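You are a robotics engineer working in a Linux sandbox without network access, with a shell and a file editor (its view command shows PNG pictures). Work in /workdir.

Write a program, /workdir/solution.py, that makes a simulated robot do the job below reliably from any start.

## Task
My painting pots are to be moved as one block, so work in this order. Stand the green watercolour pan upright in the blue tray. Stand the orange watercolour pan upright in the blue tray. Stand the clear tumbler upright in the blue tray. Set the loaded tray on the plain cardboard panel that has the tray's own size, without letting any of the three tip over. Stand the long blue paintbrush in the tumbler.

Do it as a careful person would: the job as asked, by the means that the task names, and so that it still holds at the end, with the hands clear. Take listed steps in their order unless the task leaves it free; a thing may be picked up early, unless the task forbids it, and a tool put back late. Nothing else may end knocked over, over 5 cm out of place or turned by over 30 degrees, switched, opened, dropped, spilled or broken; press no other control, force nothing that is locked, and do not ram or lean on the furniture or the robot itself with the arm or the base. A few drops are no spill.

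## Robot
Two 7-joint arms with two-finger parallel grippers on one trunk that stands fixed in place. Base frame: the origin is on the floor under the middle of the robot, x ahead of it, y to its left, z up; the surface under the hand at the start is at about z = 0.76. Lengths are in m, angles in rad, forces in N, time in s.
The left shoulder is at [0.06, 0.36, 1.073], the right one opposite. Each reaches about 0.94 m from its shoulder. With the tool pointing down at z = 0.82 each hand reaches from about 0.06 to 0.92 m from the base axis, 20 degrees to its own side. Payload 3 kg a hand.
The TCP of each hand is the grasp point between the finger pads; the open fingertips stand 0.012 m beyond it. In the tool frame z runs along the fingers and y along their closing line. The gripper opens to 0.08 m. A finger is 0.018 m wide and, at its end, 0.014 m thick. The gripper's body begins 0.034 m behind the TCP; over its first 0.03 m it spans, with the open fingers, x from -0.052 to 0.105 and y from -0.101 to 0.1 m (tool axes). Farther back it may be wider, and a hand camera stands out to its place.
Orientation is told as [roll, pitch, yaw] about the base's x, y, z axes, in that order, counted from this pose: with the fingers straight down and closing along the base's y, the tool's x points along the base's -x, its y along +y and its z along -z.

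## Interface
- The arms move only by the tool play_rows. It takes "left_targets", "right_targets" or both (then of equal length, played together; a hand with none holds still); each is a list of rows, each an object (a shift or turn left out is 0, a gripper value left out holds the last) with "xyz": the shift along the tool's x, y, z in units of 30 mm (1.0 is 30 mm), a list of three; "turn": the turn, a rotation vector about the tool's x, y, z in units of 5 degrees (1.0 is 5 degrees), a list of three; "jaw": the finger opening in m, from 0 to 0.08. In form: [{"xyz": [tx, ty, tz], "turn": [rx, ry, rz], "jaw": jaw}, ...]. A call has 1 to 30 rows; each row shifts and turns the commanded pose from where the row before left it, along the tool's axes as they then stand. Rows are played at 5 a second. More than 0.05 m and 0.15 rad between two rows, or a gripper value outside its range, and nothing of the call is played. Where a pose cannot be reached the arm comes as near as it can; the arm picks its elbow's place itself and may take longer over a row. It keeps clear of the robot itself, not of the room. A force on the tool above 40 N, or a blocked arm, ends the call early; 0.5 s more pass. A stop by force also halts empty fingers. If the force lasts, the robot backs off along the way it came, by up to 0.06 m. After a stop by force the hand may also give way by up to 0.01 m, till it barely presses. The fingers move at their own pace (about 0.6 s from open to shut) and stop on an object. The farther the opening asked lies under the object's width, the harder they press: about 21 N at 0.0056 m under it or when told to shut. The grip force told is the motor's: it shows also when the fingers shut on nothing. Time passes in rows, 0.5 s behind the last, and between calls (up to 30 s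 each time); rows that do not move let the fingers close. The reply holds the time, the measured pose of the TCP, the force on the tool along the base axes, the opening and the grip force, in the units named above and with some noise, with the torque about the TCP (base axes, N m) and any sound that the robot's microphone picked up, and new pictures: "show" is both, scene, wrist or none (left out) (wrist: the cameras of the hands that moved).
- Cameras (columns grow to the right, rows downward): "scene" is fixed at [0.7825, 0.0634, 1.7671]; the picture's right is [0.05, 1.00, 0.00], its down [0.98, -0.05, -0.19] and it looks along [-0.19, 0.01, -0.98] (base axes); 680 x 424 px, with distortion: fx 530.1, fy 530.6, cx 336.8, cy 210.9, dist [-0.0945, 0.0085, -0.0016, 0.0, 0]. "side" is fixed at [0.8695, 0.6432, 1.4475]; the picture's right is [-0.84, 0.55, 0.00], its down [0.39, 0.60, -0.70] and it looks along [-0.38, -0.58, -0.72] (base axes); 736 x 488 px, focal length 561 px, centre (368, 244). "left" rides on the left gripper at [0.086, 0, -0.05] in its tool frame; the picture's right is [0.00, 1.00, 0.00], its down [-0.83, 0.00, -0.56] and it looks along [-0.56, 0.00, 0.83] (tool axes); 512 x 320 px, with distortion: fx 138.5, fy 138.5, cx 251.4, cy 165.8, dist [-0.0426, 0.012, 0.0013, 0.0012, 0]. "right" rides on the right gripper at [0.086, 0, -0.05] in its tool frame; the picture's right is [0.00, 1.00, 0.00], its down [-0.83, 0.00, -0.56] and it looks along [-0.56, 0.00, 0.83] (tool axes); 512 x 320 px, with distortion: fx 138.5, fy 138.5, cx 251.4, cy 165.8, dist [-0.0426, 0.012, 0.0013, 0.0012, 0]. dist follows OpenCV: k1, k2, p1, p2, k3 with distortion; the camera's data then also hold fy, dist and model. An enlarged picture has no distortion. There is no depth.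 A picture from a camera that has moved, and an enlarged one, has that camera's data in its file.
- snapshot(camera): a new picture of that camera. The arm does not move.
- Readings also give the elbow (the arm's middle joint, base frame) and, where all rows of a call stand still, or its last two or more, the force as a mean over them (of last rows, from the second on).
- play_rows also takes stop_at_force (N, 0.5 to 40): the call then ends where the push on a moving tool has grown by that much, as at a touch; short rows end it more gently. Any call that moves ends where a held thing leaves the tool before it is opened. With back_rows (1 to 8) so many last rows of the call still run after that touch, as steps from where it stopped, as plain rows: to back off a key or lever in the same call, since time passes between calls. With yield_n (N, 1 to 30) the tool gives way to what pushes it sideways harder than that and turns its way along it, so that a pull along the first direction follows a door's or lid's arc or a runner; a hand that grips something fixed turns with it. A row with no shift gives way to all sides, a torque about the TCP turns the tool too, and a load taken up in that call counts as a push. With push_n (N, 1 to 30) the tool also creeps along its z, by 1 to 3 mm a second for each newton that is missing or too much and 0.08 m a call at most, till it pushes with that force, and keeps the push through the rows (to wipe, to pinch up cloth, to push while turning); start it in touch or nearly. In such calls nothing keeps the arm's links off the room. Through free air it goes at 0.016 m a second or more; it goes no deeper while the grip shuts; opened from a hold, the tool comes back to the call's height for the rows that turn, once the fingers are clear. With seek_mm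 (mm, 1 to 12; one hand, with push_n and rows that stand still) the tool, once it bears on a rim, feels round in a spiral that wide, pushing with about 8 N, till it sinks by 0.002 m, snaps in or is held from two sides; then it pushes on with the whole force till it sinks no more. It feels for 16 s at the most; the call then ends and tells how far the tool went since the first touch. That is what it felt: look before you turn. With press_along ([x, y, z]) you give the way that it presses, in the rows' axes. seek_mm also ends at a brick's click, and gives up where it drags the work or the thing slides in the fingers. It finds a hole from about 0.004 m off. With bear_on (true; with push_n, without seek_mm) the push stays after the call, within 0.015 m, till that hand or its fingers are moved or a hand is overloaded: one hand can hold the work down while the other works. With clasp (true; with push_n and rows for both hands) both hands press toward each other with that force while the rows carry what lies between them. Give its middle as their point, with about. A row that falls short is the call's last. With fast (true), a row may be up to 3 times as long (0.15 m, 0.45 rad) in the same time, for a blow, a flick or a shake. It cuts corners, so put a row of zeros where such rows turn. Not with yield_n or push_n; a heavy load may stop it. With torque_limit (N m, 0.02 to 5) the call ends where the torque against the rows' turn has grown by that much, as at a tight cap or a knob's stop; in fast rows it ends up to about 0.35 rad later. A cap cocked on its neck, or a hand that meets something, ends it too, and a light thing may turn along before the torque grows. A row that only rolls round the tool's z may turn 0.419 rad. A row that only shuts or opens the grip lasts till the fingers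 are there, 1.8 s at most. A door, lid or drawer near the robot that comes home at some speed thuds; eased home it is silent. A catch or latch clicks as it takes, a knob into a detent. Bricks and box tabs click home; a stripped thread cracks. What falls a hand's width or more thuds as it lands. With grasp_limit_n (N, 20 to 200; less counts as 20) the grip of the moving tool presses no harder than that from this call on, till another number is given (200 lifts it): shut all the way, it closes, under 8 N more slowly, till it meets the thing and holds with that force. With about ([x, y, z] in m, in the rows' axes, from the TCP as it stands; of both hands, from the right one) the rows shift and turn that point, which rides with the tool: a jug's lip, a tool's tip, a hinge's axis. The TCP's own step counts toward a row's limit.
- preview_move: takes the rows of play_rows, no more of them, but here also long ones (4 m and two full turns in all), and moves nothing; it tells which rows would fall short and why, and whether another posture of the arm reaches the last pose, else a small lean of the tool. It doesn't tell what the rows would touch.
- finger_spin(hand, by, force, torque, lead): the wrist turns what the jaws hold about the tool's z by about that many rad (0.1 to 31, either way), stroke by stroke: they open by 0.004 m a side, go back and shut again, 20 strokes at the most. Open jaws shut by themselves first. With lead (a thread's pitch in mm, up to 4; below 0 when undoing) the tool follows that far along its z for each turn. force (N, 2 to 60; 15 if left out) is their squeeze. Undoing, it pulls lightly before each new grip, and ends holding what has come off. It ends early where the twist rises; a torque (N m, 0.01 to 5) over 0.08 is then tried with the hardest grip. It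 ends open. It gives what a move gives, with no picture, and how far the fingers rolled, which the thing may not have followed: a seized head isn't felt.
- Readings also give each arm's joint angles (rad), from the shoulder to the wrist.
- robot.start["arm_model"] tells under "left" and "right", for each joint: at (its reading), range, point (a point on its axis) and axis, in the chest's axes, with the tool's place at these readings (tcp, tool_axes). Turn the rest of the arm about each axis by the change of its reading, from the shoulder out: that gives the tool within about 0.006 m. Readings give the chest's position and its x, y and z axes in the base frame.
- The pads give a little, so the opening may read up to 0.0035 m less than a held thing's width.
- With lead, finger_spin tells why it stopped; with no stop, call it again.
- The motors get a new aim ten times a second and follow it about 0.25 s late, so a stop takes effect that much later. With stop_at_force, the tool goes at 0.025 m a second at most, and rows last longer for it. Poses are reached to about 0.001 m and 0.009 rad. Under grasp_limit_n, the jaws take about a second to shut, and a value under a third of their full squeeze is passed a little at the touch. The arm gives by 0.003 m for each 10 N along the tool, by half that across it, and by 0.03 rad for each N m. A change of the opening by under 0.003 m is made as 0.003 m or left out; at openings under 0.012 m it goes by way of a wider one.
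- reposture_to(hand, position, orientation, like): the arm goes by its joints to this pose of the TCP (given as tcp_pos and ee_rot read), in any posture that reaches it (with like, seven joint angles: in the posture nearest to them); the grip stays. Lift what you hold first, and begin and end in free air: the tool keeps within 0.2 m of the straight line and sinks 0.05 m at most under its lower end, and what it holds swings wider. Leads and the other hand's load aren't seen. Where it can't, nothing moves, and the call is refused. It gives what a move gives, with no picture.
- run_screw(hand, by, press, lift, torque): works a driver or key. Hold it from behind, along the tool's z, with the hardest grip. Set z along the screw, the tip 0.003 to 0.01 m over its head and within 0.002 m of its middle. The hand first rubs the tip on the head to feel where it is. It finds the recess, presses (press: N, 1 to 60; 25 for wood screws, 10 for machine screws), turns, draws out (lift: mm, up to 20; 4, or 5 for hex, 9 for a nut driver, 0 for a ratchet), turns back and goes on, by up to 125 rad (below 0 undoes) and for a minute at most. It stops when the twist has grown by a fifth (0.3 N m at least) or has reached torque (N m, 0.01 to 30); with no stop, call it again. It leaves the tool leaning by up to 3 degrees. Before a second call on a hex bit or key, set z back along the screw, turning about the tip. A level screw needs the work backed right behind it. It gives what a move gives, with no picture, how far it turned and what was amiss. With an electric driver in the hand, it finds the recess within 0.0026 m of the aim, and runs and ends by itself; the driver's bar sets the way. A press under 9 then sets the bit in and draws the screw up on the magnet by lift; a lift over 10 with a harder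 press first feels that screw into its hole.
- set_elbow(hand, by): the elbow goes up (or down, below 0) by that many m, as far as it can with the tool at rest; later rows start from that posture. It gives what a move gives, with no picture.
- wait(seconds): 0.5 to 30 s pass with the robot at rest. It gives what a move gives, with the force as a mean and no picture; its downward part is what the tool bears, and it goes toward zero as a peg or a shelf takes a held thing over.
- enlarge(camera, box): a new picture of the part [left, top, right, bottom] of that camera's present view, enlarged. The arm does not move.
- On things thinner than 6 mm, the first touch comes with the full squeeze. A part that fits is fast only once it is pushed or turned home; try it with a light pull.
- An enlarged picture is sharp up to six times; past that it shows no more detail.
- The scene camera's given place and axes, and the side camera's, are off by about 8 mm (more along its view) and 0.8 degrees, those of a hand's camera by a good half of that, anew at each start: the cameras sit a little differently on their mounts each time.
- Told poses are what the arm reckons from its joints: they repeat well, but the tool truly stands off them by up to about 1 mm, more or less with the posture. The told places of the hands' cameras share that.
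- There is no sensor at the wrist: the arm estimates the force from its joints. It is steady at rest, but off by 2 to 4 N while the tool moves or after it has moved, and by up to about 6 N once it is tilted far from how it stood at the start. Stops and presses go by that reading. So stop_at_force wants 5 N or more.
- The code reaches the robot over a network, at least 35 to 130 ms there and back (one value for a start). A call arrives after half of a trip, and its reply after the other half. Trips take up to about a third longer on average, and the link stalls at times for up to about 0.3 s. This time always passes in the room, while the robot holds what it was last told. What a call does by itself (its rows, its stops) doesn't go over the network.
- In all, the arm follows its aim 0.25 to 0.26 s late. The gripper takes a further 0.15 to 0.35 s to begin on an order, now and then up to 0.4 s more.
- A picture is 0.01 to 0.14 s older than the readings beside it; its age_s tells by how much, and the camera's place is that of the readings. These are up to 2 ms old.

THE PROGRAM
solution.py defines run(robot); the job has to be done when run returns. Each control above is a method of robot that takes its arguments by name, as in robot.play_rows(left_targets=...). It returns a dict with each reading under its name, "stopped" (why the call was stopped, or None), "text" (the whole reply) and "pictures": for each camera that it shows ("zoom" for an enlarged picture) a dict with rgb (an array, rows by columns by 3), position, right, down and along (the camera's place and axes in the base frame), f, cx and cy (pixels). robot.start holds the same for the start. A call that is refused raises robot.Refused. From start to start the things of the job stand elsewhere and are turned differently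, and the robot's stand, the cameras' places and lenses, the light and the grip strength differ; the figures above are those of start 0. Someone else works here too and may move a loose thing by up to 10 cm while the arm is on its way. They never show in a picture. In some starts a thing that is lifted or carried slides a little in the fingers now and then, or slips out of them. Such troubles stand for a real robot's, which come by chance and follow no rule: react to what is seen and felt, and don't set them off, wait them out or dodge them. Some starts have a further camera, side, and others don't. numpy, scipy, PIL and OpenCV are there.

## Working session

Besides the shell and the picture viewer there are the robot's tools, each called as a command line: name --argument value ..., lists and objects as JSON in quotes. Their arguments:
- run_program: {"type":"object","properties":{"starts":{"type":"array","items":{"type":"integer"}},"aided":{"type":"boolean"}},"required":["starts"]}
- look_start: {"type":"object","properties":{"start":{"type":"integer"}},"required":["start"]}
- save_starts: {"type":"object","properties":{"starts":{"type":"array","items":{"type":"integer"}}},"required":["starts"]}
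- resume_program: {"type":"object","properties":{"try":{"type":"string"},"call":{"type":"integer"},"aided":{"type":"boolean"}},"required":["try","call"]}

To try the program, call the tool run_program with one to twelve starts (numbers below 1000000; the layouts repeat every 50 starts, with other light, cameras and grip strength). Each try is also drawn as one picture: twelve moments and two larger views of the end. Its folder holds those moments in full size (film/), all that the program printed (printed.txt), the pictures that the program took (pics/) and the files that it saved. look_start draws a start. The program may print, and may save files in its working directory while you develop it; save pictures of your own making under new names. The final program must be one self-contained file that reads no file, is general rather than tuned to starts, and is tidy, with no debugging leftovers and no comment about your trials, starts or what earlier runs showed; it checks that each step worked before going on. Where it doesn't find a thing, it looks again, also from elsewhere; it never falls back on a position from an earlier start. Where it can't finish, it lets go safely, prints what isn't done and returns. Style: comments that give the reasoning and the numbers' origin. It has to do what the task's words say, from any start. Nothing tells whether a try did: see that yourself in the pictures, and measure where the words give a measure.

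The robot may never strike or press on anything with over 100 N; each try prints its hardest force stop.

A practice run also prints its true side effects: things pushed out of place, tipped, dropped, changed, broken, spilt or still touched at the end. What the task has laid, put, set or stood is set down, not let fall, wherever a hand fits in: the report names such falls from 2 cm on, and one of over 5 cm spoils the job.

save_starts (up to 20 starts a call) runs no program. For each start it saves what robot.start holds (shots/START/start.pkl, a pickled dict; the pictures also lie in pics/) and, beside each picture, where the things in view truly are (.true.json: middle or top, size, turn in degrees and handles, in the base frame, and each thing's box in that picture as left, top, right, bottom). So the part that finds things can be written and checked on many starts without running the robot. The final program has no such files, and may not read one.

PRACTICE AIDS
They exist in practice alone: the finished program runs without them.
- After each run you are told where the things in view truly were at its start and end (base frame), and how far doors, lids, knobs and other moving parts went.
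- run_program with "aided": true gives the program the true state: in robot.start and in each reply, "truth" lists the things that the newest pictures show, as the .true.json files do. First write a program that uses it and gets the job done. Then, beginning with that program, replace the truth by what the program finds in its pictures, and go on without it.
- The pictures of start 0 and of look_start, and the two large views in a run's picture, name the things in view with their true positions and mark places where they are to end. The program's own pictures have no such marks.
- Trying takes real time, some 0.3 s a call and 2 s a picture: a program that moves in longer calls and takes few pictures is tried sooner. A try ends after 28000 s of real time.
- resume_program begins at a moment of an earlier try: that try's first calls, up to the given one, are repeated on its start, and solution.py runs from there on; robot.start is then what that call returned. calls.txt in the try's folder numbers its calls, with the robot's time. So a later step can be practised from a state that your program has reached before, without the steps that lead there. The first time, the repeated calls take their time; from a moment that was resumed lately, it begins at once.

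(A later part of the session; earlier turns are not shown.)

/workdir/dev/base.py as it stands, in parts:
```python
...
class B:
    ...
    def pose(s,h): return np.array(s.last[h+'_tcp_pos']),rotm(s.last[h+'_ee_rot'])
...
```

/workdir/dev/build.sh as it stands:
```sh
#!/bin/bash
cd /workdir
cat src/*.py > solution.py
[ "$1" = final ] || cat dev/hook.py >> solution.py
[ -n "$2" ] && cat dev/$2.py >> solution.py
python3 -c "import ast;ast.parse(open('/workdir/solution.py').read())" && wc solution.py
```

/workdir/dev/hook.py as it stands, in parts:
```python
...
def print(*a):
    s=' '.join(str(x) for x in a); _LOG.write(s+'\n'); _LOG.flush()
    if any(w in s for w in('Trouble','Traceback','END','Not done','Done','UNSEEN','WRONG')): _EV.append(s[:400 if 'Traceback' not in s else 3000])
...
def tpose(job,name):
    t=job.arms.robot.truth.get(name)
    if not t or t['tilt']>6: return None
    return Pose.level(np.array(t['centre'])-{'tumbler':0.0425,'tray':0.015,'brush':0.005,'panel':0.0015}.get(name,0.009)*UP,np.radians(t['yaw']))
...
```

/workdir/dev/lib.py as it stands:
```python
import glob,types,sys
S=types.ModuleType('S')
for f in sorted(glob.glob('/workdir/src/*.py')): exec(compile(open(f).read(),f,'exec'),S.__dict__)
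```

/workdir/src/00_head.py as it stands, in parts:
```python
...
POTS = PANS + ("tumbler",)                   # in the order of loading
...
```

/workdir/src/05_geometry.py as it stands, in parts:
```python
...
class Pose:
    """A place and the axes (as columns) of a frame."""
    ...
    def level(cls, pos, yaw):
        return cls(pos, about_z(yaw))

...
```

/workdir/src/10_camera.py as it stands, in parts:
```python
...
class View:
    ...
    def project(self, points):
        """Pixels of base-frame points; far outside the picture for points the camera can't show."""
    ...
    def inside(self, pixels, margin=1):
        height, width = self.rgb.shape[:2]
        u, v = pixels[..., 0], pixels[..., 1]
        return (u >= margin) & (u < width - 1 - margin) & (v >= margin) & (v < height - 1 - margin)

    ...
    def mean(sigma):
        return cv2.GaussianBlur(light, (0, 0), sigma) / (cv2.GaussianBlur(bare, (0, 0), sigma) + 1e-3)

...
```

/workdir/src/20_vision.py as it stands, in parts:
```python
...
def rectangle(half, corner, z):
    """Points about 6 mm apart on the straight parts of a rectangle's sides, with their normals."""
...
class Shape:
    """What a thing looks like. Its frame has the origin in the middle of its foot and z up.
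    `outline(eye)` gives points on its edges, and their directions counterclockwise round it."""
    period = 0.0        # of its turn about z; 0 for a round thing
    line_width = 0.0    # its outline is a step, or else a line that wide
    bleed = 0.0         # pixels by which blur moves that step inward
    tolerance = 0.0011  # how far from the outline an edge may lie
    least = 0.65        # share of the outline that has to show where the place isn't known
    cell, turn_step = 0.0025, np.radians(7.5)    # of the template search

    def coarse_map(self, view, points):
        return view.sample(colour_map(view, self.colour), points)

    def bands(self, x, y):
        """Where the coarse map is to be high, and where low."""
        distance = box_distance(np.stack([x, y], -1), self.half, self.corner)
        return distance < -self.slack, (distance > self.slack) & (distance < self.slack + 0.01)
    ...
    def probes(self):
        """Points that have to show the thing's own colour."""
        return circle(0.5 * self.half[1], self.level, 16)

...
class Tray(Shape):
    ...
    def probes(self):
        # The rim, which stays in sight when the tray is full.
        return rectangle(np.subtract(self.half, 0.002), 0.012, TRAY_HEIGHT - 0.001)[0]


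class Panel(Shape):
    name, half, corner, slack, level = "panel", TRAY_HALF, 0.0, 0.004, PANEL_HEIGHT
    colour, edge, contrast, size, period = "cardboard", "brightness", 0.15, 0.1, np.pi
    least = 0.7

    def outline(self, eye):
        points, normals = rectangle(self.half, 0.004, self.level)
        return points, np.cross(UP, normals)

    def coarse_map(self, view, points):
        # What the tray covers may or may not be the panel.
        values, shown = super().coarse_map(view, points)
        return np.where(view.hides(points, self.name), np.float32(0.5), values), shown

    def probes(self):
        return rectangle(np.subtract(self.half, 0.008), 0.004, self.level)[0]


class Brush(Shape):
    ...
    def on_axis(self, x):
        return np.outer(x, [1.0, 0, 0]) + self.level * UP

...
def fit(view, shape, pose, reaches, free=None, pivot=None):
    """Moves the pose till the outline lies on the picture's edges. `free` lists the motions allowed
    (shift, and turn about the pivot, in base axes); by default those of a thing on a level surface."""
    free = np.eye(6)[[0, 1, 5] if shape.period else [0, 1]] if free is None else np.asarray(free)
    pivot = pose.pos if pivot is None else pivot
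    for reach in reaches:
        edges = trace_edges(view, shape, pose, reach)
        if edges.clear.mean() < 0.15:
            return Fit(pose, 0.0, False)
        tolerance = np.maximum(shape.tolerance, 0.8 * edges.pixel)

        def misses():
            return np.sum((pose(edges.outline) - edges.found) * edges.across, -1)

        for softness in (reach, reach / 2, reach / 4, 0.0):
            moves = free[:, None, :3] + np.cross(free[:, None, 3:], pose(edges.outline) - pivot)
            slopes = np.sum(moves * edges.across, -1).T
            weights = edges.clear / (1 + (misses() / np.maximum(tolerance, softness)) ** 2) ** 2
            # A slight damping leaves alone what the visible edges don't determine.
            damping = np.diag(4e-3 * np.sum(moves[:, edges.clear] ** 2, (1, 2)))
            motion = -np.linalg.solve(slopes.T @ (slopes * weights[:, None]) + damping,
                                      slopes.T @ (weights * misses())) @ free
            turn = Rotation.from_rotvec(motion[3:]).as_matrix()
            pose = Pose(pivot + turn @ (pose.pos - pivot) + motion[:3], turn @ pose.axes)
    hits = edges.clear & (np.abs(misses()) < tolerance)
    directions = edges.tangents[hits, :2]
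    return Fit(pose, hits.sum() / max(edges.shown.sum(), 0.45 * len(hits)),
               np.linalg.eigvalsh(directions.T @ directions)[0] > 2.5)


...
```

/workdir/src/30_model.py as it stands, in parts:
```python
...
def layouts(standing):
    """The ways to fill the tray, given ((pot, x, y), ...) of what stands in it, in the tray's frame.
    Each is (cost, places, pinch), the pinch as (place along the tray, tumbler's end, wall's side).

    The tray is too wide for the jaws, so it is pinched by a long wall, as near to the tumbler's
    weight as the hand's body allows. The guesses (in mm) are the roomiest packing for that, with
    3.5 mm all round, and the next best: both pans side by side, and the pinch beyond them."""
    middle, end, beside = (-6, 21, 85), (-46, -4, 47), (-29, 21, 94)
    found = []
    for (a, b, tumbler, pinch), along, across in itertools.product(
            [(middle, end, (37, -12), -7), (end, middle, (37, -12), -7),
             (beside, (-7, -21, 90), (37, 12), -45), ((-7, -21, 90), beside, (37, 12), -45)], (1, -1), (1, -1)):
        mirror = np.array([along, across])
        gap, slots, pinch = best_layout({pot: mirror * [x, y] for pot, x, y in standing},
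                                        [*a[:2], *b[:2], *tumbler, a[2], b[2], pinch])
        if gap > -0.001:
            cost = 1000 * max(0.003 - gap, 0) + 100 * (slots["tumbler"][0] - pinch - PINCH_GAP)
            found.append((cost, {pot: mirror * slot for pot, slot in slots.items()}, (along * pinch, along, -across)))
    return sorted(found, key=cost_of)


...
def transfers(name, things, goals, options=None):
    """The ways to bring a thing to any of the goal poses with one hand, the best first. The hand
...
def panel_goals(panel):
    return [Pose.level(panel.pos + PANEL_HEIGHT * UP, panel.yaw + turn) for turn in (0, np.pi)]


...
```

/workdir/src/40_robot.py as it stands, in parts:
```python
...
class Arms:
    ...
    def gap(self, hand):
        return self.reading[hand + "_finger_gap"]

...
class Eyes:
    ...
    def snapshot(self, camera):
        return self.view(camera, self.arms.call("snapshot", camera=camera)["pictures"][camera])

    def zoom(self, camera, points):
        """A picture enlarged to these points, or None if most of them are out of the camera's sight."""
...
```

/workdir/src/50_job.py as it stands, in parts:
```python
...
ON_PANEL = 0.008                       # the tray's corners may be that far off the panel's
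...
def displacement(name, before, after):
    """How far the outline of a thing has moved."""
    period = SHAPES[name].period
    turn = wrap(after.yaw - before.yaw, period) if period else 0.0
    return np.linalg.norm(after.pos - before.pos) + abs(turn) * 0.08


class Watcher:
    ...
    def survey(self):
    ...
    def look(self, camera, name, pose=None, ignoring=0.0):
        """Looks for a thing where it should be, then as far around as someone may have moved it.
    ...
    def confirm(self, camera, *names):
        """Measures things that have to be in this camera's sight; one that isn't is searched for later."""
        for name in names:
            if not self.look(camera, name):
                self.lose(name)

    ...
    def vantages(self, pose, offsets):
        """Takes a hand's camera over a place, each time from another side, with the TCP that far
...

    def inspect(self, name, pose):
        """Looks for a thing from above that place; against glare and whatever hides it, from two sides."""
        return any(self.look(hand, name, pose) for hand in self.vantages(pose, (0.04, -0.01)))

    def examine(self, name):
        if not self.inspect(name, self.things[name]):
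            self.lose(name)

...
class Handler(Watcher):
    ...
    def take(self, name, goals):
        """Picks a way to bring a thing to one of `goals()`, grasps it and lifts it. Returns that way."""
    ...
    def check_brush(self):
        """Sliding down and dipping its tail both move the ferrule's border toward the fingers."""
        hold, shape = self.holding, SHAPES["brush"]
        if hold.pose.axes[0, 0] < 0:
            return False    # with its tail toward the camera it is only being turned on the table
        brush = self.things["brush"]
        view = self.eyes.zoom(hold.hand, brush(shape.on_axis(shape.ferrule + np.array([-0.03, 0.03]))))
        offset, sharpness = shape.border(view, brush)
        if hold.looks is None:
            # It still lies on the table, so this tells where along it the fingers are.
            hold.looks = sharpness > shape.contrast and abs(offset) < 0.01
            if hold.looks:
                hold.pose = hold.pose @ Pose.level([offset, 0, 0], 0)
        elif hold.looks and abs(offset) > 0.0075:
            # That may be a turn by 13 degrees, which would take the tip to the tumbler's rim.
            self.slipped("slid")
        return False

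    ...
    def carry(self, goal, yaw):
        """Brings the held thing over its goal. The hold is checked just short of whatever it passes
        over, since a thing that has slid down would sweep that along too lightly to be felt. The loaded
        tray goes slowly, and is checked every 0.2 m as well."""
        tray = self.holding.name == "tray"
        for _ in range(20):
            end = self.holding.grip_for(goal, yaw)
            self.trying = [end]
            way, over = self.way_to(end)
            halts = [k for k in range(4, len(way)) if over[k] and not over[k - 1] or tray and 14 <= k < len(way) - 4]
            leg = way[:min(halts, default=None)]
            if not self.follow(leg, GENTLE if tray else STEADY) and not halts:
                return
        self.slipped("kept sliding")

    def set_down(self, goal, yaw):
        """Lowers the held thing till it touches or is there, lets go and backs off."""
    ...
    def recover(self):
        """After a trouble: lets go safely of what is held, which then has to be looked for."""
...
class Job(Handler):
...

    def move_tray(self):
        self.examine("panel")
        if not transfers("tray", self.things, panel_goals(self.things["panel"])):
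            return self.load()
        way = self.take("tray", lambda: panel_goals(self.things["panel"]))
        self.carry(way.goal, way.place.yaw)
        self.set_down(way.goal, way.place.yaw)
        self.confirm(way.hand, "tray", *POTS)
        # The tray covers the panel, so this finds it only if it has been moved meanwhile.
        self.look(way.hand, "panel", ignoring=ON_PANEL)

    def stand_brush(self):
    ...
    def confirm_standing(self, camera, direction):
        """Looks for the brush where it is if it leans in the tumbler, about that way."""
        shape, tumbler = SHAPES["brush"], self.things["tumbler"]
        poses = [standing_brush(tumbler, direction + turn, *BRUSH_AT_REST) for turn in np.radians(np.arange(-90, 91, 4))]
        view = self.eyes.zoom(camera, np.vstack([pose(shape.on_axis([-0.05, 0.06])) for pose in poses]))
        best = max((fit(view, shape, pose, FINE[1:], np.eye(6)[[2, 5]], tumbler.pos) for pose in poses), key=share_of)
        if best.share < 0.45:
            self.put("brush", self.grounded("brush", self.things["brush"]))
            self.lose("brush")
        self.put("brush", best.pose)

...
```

```bash
cd /workdir; python3 - <<'E'
def sub(f,a,b):
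    s=open(f).read(); assert s.count(a)==1,(f,a,s.count(a)); open(f,'w').write(s.replace(a,b))
M='src/30_model.py'; J='src/50_job.py'; V='src/20_vision.py'
sub(M,'''        if gap > -0.001:
''','''        # Each pot that is still to be set down may use up 1 mm of the gap.
        if gap > 0.001 * (len(POTS) - len(standing)):
''')
sub(J,'''halts = [k for k in range(4, len(way)) if over[k] and not over[k - 1] or tray and 14 <= k < len(way) - 4]''',
 '''halts = [k for k in range(4, len(way) - 3) if (over[k] and not over[k - 1]) or (tray and k == 14)]''')
sub(V,'''    cell, turn_step = 0.0025''','''    in_sight = 0.45     # a share counts from that much of the outline at least
    cell, turn_step = 0.0025''')
sub(V,'''max(edges.shown.sum(), 0.45 * len(hits))''','''max(edges.shown.sum(), shape.in_sight * len(hits))''')
sub(V,'''    least = 0.7

    def outline(self, eye):
        points, normals = rectangle(self.half, 0.004, self.level)''','''    least, in_sight = 0.7, 0.25

    def outline(self, eye):
        points, normals = rectangle(self.half, 0.004, self.level)''')
sub(V,'''        return rectangle(np.subtract(self.half, 0.008), 0.004, self.level)[0]
''','''        return rectangle(np.subtract(self.half, 0.005), 0.004, self.level)[0]

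    def has_colour(self, view, pose):
        """Most of it may be under the tray, but not out of the picture: there's other cardboard about."""
        return super().has_colour(view, pose) and view.inside(view.project(pose(self.probes()))).mean() > 0.7
''')
sub(J,'''    def inspect(self, name, pose):
        """Looks for a thing from above that place; against glare and whatever hides it, from two sides."""
        return any(self.look(hand, name, pose) for hand in self.vantages(pose, (0.04, -0.01)))
''','''    def inspect(self, name, pose, ignoring=0.0):
        """Looks for a thing from above that place; against glare and whatever hides it, from two sides."""
        return any(self.look(hand, name, pose, ignoring) for hand in self.vantages(pose, (0.04, -0.01)))
''')
sub(J,'''    def move_tray(self):
        self.examine("panel")
''','''    def check_panel(self):
        """Under the tray the panel shows only where it sticks out; if it doesn't, it is still there."""
        panel = self.things["panel"]
        if np.linalg.norm(panel.pos - self.things["tray"].pos) < 0.04:
            self.inspect("panel", panel, ignoring=ON_PANEL)
        else:
            self.examine("panel")

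    def move_tray(self):
        self.check_panel()
''')
sub(J,'''        # The tray covers the panel, so this finds it only if it has been moved meanwhile.
        self.look(way.hand, "panel", ignoring=ON_PANEL)
''','''        self.check_panel()
''')
sub(J,'''        view = self.eyes.zoom(hold.hand, brush(shape.on_axis(shape.ferrule + np.array([-0.03, 0.03]))))
''','''        near_border = brush(shape.on_axis(shape.ferrule + np.array([-0.03, 0.03])))
        view = self.eyes.zoom(hold.hand, near_border) or self.eyes.snapshot(hold.hand)
''')
sub(J,'''        view = self.eyes.zoom(camera, np.vstack([pose(shape.on_axis([-0.05, 0.06])) for pose in poses]))
''','''        handles = np.vstack([pose(shape.on_axis([-0.05, 0.06])) for pose in poses])
        view = self.eyes.zoom(camera, handles) or self.eyes.snapshot(camera)
''')
E
cat > dev/x_panel.py <<'E'
def EXPERIMENT(job):
    random.seed(time.time()); job.survey(); spy=job.arms.robot; out=[]
    job.examine('panel'); true=job.things['panel']
    for r in (0.0,0.013,0.02,0.03,0.055):
        a=random.uniform(0,6.28); turn=random.uniform(-0.15,0.15)*(r>0.015)
        fake=Pose.level(true.pos+r*np.array([np.cos(a),np.sin(a),0]),true.yaw+turn)
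        job.things['panel']=true
        try:
            if not transfers('tray',job.things,panel_goals(fake)): out.append('no way'); continue
            way=job.take('tray',lambda:panel_goals(fake)); job.carry(way.goal,way.place.yaw); job.set_down(way.goal,way.place.yaw); job.confirm(way.hand,'tray')
            job.things['panel']=fake; n=spy.n; job.check_panel()
            out.append(f"{r*1000:.0f}:{displacement('panel',tpose(job,'panel'),job.things['panel'])*1000:.0f}@{spy.n}")
        except Trouble as t: out.append(str(t)); job.recover(); break
    print('END',*out)
E
dev/build.sh dev x_panel; python3 dev/view.py 3 018_start117:146-148
```

```text
 1921 11758 97992 solution.py
```

View /workdir/dev/v.png

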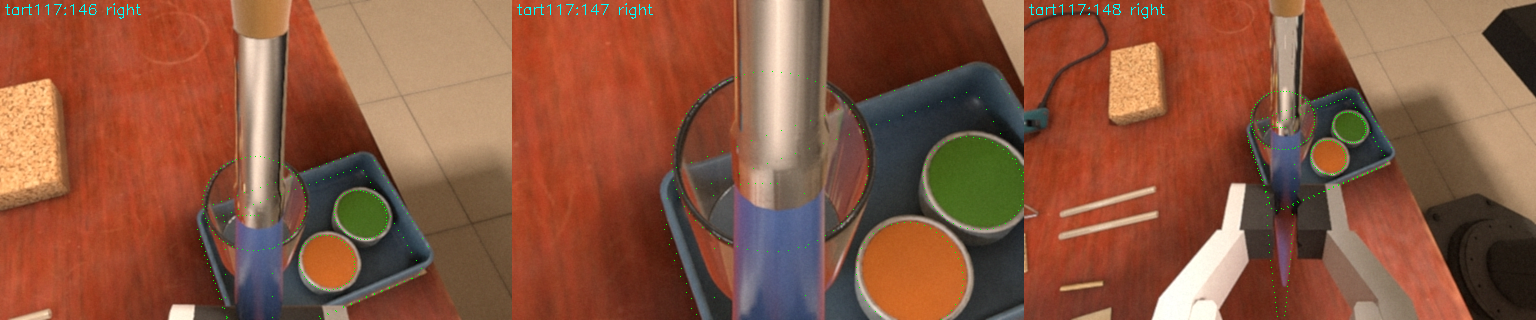

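run_program --starts '[156,158,160,163,165,167]' --aided true

```text
start 156: the program ran to its end; ended at 239 s after 145 calls; force stops 0; side effects: none; picture: runs/020_start156/film.png
truly, at the start (base frame, m): green watercolour pan middle [0.629, 0.383, 0.769], turned -96.0 degrees; parts tray top [0.692, 0.128, 0.764], turned 109.0 degrees; orange watercolour pan middle [0.51, 0.282, 0.769], turned 93.0 degrees; tumbler middle [0.635, -0.022, 0.802], turned 12.0 degrees; parts tray middle [0.692, 0.128, 0.775], turned 109.0 degrees; cardboard panel top [0.567, -0.302, 0.763], turned -114.0 degrees; art brush middle [0.523, 0.095, 0.765], turned -111.0 degrees; water glass top [0.635, -0.022, 0.772], turned 12.0 degrees; cardboard panel middle [0.567, -0.302, 0.761], turned -114.0 degrees; cardboard trimming middle [0.778, -0.02, 0.761], turned -82.0 degrees; cardboard cash card middle [0.8, 0.285, 0.761], turned -95.0 degrees; short craft stick middle [0.855, -0.215, 0.761], turned 0.0 degrees; cardboard strip middle [0.805, 0.39, 0.761], turned -2.0 degrees; short bamboo peg middle [0.85, -0.245, 0.762], turned -8.0 degrees; cardboard cash card middle [0.815, 0.175, 0.761], turned -82.0 degrees; glue rod middle [0.827, -0.295, 0.763], turned -92.0 degrees
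truly, at the end (base frame, m): green watercolour pan middle [0.629, 0.383, 0.769], turned -96.0 degrees; parts tray top [0.52, -0.332, 0.767], turned 71.0 degrees; orange watercolour pan middle [0.51, 0.282, 0.769], turned 93.0 degrees; tumbler middle [0.635, -0.022, 0.802], turned 12.0 degrees; parts tray middle [0.52, -0.332, 0.778], turned 71.0 degrees; cardboard panel top [0.567, -0.302, 0.763], turned -114.0 degrees; art brush middle [0.523, 0.095, 0.765], turned -111.0 degrees; water glass top [0.635, -0.022, 0.772], turned 12.0 degrees; cardboard panel middle [0.567, -0.302, 0.761], turned -114.0 degrees; glue rod middle [0.827, -0.295, 0.763], turned -92.0 degrees; glue rod middle [0.829, -0.32, 0.763], turned -89.0 degrees; sanding block middle [0.795, -0.47, 0.775], turned -88.0 degrees; short craft stick middle [0.855, -0.215, 0.761], turned 0.0 degrees; short bamboo peg middle [0.85, -0.245, 0.762], turned -8.0 degrees; springy stick end middle [0.869, -0.215, 0.761], turned to -0.0 degrees (shut 0.0, open 12.0); cardboard trimming middle [0.778, -0.02, 0.761], turned -82.0 degrees
truly, parts that move: front note roller turns from 0 (shut) to 360 (open) degrees: 0 at the start, 0 to 0 on the way, 0 at the end; springy stick end turns from 0 (shut) to 12 (open) degrees: -0 at the start, -0 to -0 on the way, -0 at the end
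END 0:1@48 13:13@72 20:2@94 30:1@117 55:1@145
END calls 145 pics 60 clock 237.9 cpu 36

start 158: the program ran to its end; ended at 196 s after 138 calls; force stops 0; side effects: none; picture: runs/020_start158/film.png
truly, at the start (base frame, m): green watercolour pan middle [0.69, 0.189, 0.769], turned -177.0 degrees; parts tray top [0.597, 0.068, 0.764], turned 75.0 degrees; orange watercolour pan middle [0.572, 0.366, 0.769], turned 3.0 degrees; tumbler middle [0.678, -0.098, 0.802], turned -100.0 degrees; parts tray middle [0.597, 0.068, 0.775], turned 75.0 degrees; cardboard panel top [0.56, -0.518, 0.763], turned -26.0 degrees; art brush middle [0.5, 0.0, 0.765], turned -90.0 degrees; water glass top [0.678, -0.098, 0.772], turned -100.0 degrees; cardboard panel middle [0.56, -0.518, 0.761], turned -26.0 degrees; cardboard cash card middle [0.75, 0.235, 0.761], turned -95.0 degrees; short craft stick middle [0.805, -0.265, 0.761], turned 0.0 degrees; glue rod middle [0.777, -0.345, 0.763], turned -92.0 degrees; cardboard cash card middle [0.765, 0.125, 0.761], turned -82.0 degrees; cardboard trimming middle [0.728, -0.07, 0.761], turned -82.0 degrees; glue rod middle [0.779, -0.37, 0.763], turned -89.0 degrees; short bamboo peg middle [0.8, -0.295, 0.762], turned -8.0 degrees
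truly, at the end (base frame, m): green watercolour pan middle [0.69, 0.189, 0.769], turned -177.0 degrees; parts tray top [0.588, -0.471, 0.767], turned 156.0 degrees; orange watercolour pan middle [0.572, 0.366, 0.769], turned 3.0 degrees; tumbler middle [0.678, -0.098, 0.802], turned -100.0 degrees; parts tray middle [0.589, -0.47, 0.778], turned 156.0 degrees; cardboard panel top [0.56, -0.518, 0.763], turned -26.0 degrees; art brush middle [0.5, 0.0, 0.765], turned -90.0 degrees; water glass top [0.678, -0.098, 0.772], turned -100.0 degrees; cardboard panel middle [0.56, -0.518, 0.761], turned -26.0 degrees; sanding block middle [0.745, -0.52, 0.775], turned -88.0 degrees; glue rod middle [0.779, -0.37, 0.763], turned -89.0 degrees; glue rod middle [0.877, -0.466, 0.844], turned 86.0 degrees; glue rod middle [0.777, -0.345, 0.763], turned -92.0 degrees; hot glue gun middle [0.88, -0.431, 0.786], turned 86.0 degrees; glue gun trigger middle [0.879, -0.446, 0.802], slid to -0.0 (shut 0.0, open 0.009); short bamboo peg middle [0.8, -0.295, 0.762], turned -8.0 degrees
truly, parts that move: front note roller turns from 0 (shut) to 360 (open) degrees: 0 at the start, 0 to 0 on the way, 0 at the end; confirm push button slides from 0 (shut) to 2 (open) mm: -0 at the start, -0 to -0 on the way, -0 at the end; springy stick end turns from 0 (shut) to 12 (open) degrees: -0 at the start, -0 to -0 on the way, -0 at the end; glue gun trigger slides from 0 (shut) to 9 (open) mm: -0 at the start, -0 to -0 on the way, -0 at the end
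      [70] WRONG panel by 0.0079
      [71] WRONG panel by 0.0068
END 0:1@49 13:7@71 20:1@92 30:1@115 55:1@138
END calls 138 pics 60 clock 195.2 cpu 29

start 160: the program ran to its end; ended at 222 s after 154 calls; force stops 0; side effects: none; picture: runs/020_start160/film.png
truly, at the start (base frame, m): green watercolour pan middle [0.667, 0.186, 0.769], turned 171.0 degrees; parts tray top [0.644, -0.009, 0.764], turned -78.0 degrees; orange watercolour pan middle [0.58, 0.23, 0.769], turned -90.0 degrees; tumbler middle [0.726, -0.155, 0.802], turned -103.0 degrees; parts tray middle [0.644, -0.009, 0.775], turned -78.0 degrees; cardboard panel top [0.595, -0.451, 0.763], turned 111.0 degrees; art brush middle [0.628, 0.118, 0.765], turned 13.0 degrees; water glass top [0.726, -0.155, 0.772], turned -103.0 degrees; cardboard cash card middle [0.8, 0.235, 0.761], turned -95.0 degrees; cardboard cash card middle [0.815, 0.125, 0.761], turned -82.0 degrees; cardboard strip middle [0.805, 0.34, 0.761], turned -2.0 degrees; cardboard trimming middle [0.82, 0.035, 0.761], turned -55.0 degrees; cardboard trimming middle [0.785, 0.005, 0.761], turned -102.0 degrees; cardboard panel middle [0.595, -0.451, 0.761], turned 111.0 degrees; blank cardboard key middle [0.882, 0.098, 0.761], turned -98.0 degrees; short craft stick middle [0.855, -0.265, 0.761], turned 0.0 degrees
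truly, at the end (base frame, m): green watercolour pan middle [0.667, 0.186, 0.769], turned 171.0 degrees; parts tray top [0.54, -0.442, 0.767], turned -68.0 degrees; orange watercolour pan middle [0.58, 0.23, 0.769], turned -90.0 degrees; tumbler middle [0.726, -0.155, 0.802], turned -103.0 degrees; parts tray middle [0.54, -0.442, 0.778], turned -68.0 degrees; cardboard panel top [0.595, -0.451, 0.763], turned 111.0 degrees; art brush middle [0.628, 0.118, 0.765], turned 13.0 degrees; water glass top [0.726, -0.155, 0.772], turned -103.0 degrees; cardboard panel middle [0.595, -0.451, 0.761], turned 111.0 degrees; sanding block middle [0.795, -0.52, 0.775], turned -88.0 degrees; glue rod middle [0.829, -0.37, 0.763], turned -89.0 degrees; glue rod middle [0.827, -0.345, 0.763], turned -92.0 degrees; glue rod middle [0.927, -0.466, 0.844], turned 86.0 degrees; short bamboo peg middle [0.85, -0.295, 0.762], turned -8.0 degrees; short craft stick middle [0.855, -0.265, 0.761], turned 0.0 degrees; hot glue gun middle [0.93, -0.431, 0.786], turned 86.0 degrees
truly, parts that move: front note roller turns from 0 (shut) to 360 (open) degrees: 0 at the start, 0 to 0 on the way, 0 at the end; springy stick end turns from 0 (shut) to 12 (open) degrees: -0 at the start, -0 to -0 on the way, -0 at the end; glue gun switch slides from 0 (shut) to 7 (open) mm: -0 at the start, -0 to -0 on the way, -0 at the end; glue gun trigger slides from 0 (shut) to 9 (open) mm: -0 at the start, -0 to -0 on the way, -0 at the end
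END 0:1@51 13:2@74 20:1@94 30:1@129 55:1@154
END calls 154 pics 63 clock 221.2 cpu 31

start 163: the program ran to its end; ended at 205 s after 148 calls; force stops 0; side effects: none; picture: runs/020_start163/film.png
truly, at the start (base frame, m): green watercolour pan middle [0.607, 0.322, 0.769], turned -82.0 degrees; parts tray top [0.652, 0.134, 0.764], turned 177.0 degrees; orange watercolour pan middle [0.553, 0.253, 0.769], turned 1.0 degrees; tumbler middle [0.647, -0.213, 0.802], turned -54.0 degrees; parts tray middle [0.652, 0.134, 0.775], turned 177.0 degrees; cardboard panel top [0.508, -0.358, 0.763], turned -85.0 degrees; art brush middle [0.557, -0.093, 0.765], turned -101.0 degrees; water glass top [0.647, -0.213, 0.772], turned -54.0 degrees; cardboard panel middle [0.508, -0.358, 0.761], turned -85.0 degrees; glue rod middle [0.777, -0.295, 0.763], turned -92.0 degrees; glue rod middle [0.779, -0.32, 0.763], turned -89.0 degrees; short craft stick middle [0.805, -0.215, 0.761], turned 0.0 degrees; short bamboo peg middle [0.8, -0.245, 0.762], turned -8.0 degrees; cardboard cash card middle [0.75, 0.285, 0.761], turned -95.0 degrees; springy stick end middle [0.819, -0.215, 0.761], turned to -0.0 degrees (shut 0.0, open 12.0); cardboard cash card middle [0.765, 0.175, 0.761], turned -82.0 degrees
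truly, at the end (base frame, m): green watercolour pan middle [0.607, 0.322, 0.769], turned -82.0 degrees; parts tray top [0.498, -0.41, 0.767], turned -82.0 degrees; orange watercolour pan middle [0.553, 0.253, 0.769], turned 1.0 degrees; tumbler middle [0.647, -0.213, 0.802], turned -54.0 degrees; parts tray middle [0.498, -0.41, 0.778], turned -82.0 degrees; cardboard panel top [0.508, -0.358, 0.763], turned -85.0 degrees; art brush middle [0.557, -0.093, 0.765], turned -101.0 degrees; water glass top [0.647, -0.213, 0.772], turned -54.0 degrees; cardboard panel middle [0.508, -0.358, 0.761], turned -85.0 degrees; sanding block middle [0.745, -0.47, 0.775], turned -88.0 degrees; glue rod middle [0.779, -0.32, 0.763], turned -89.0 degrees; glue rod middle [0.777, -0.295, 0.763], turned -92.0 degrees; short bamboo peg middle [0.8, -0.245, 0.762], turned -8.0 degrees; short craft stick middle [0.805, -0.215, 0.761], turned 0.0 degrees; glue rod middle [0.877, -0.416, 0.844], turned 86.0 degrees; hot glue gun middle [0.88, -0.381, 0.786], turned 86.0 degrees
truly, parts that move: springy stick end turns from 0 (shut) to 12 (open) degrees: -0 at the start, -0 to -0 on the way, -0 at the end; confirm push button slides from 0 (shut) to 2 (open) mm: -0 at the start, -0 to -0 on the way, -0 at the end; glue gun switch slides from 0 (shut) to 7 (open) mm: -0 at the start, -0 to -0 on the way, -0 at the end; glue gun trigger slides from 0 (shut) to 9 (open) mm: -0 at the start, -0 to -0 on the way, -0 at the end
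      [147] WRONG panel by 0.0096
END 0:2@50 13:1@72 20:32@97 30:2@121 55:1@148
END calls 148 pics 66 clock 203.9 cpu 29

start 165: the program ran to its end; ended at 225 s after 145 calls; force stops 0; side effects: none; picture: runs/020_start165/film.png
truly, at the start (base frame, m): green watercolour pan middle [0.6, 0.419, 0.769], turned -96.0 degrees; parts tray top [0.74, 0.05, 0.764], turned 0.0 degrees; orange watercolour pan middle [0.701, 0.208, 0.769], turned 2.0 degrees; tumbler middle [0.687, -0.075, 0.802], turned -119.0 degrees; parts tray middle [0.74, 0.05, 0.775], turned 0.0 degrees; cardboard panel top [0.676, -0.262, 0.763], turned -59.0 degrees; art brush middle [0.593, -0.038, 0.765], turned 104.0 degrees; water glass top [0.687, -0.075, 0.772], turned -119.0 degrees; cardboard panel middle [0.676, -0.262, 0.761], turned -59.0 degrees; cardboard trimming middle [0.828, -0.07, 0.761], turned -82.0 degrees; short craft stick middle [0.905, -0.265, 0.761], turned 0.0 degrees; cardboard trimming middle [0.835, 0.005, 0.761], turned -102.0 degrees; short bamboo peg middle [0.9, -0.295, 0.762], turned -8.0 degrees; glue rod middle [0.877, -0.345, 0.763], turned -92.0 degrees; springy stick end middle [0.919, -0.265, 0.761], turned to -0.0 degrees (shut 0.0, open 12.0); confirm key middle [0.94, -0.121, 0.761], turned -61.0 degrees
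truly, at the end (base frame, m): green watercolour pan middle [0.6, 0.419, 0.769], turned -96.0 degrees; parts tray top [0.729, -0.249, 0.767], turned -60.0 degrees; orange watercolour pan middle [0.701, 0.208, 0.769], turned 2.0 degrees; tumbler middle [0.687, -0.075, 0.802], turned -119.0 degrees; parts tray middle [0.729, -0.248, 0.778], turned -60.0 degrees; cardboard panel top [0.676, -0.262, 0.763], turned -59.0 degrees; art brush middle [0.593, -0.038, 0.765], turned 104.0 degrees; water glass top [0.687, -0.075, 0.772], turned -119.0 degrees; cardboard panel middle [0.676, -0.262, 0.761], turned -59.0 degrees; short craft stick middle [0.905, -0.265, 0.761], turned 0.0 degrees; cardboard trimming middle [0.828, -0.07, 0.761], turned -82.0 degrees; short bamboo peg middle [0.9, -0.295, 0.762], turned -8.0 degrees; glue rod middle [0.877, -0.345, 0.763], turned -92.0 degrees; springy stick end middle [0.919, -0.265, 0.761], turned to -0.0 degrees (shut 0.0, open 12.0); glue rod middle [0.879, -0.37, 0.763], turned -89.0 degrees; confirm key middle [0.94, -0.121, 0.761], turned -61.0 degrees
truly, parts that move: springy stick end turns from 0 (shut) to 12 (open) degrees: -0 at the start, -0 to -0 on the way, -0 at the end
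      [73] WRONG panel by 0.0141
      [145] WRONG panel by 0.1592
END 0:2@47 13:14@73 20:2@95 30:30@120 55:159@145
END calls 145 pics 64 clock 224.6 cpu 33

start 167: the program ran to its end; ended at 182 s after 144 calls; force stops 0; side effects: none; picture: runs/020_start167/film.png
truly, at the start (base frame, m): green watercolour pan middle [0.714, 0.358, 0.769], turned 169.0 degrees; parts tray top [0.648, 0.1, 0.764], turned 91.0 degrees; orange watercolour pan middle [0.58, 0.28, 0.769], turned -90.0 degrees; tumbler middle [0.662, -0.18, 0.802], turned 37.0 degrees; parts tray middle [0.648, 0.1, 0.775], turned 91.0 degrees; cardboard panel top [0.581, -0.321, 0.763], turned -173.0 degrees; art brush middle [0.529, 0.0, 0.765], turned -114.0 degrees; water glass top [0.662, -0.18, 0.772], turned 37.0 degrees; cardboard panel middle [0.581, -0.321, 0.761], turned -173.0 degrees; glue rod middle [0.827, -0.295, 0.763], turned -92.0 degrees; glue rod middle [0.829, -0.32, 0.763], turned -89.0 degrees; short craft stick middle [0.855, -0.215, 0.761], turned 0.0 degrees; short bamboo peg middle [0.85, -0.245, 0.762], turned -8.0 degrees; springy stick end middle [0.869, -0.215, 0.761], turned to -0.0 degrees (shut 0.0, open 12.0); sanding block middle [0.795, -0.47, 0.775], turned -88.0 degrees; cardboard cash card middle [0.8, 0.285, 0.761], turned -95.0 degrees
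truly, at the end (base frame, m): green watercolour pan middle [0.714, 0.358, 0.769], turned 169.0 degrees; parts tray top [0.526, -0.328, 0.767], turned 11.0 degrees; orange watercolour pan middle [0.58, 0.28, 0.769], turned -90.0 degrees; tumbler middle [0.662, -0.18, 0.802], turned 37.0 degrees; parts tray middle [0.526, -0.328, 0.778], turned 11.0 degrees; cardboard panel top [0.581, -0.321, 0.763], turned -173.0 degrees; art brush middle [0.529, 0.0, 0.765], turned -114.0 degrees; water glass top [0.662, -0.18, 0.772], turned 37.0 degrees; cardboard panel middle [0.581, -0.321, 0.761], turned -173.0 degrees; sanding block middle [0.795, -0.47, 0.775], turned -88.0 degrees; glue rod middle [0.829, -0.32, 0.763], turned -89.0 degrees; glue rod middle [0.827, -0.295, 0.763], turned -92.0 degrees; short craft stick middle [0.855, -0.215, 0.761], turned 0.0 degrees; short bamboo peg middle [0.85, -0.245, 0.762], turned -8.0 degrees; springy stick end middle [0.869, -0.215, 0.761], turned to -0.0 degrees (shut 0.0, open 12.0); glue rod middle [0.927, -0.416, 0.844], turned 86.0 degrees
truly, parts that move: springy stick end turns from 0 (shut) to 12 (open) degrees: -0 at the start, -0 to -0 on the way, -0 at the end; front note roller turns from 0 (shut) to 360 (open) degrees: 0 at the start, 0 to 0 on the way, 0 at the end; glue gun switch slides from 0 (shut) to 7 (open) mm: -0 at the start, -0 to -0 on the way, -0 at the end; glue gun trigger slides from 0 (shut) to 9 (open) mm: -0 at the start, -0 to -0 on the way, -0 at the end
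END 0:1@52 13:1@73 20:2@96 30:2@119 55:62@144
END calls 144 pics 64 clock 181.3 cpu 28
```

```bash
cd /workdir; python3 dev/view.py 3 020_start163:93-97 020_start165:116-120,143-145 020_start167:140-144
```

```text
(no output)
```

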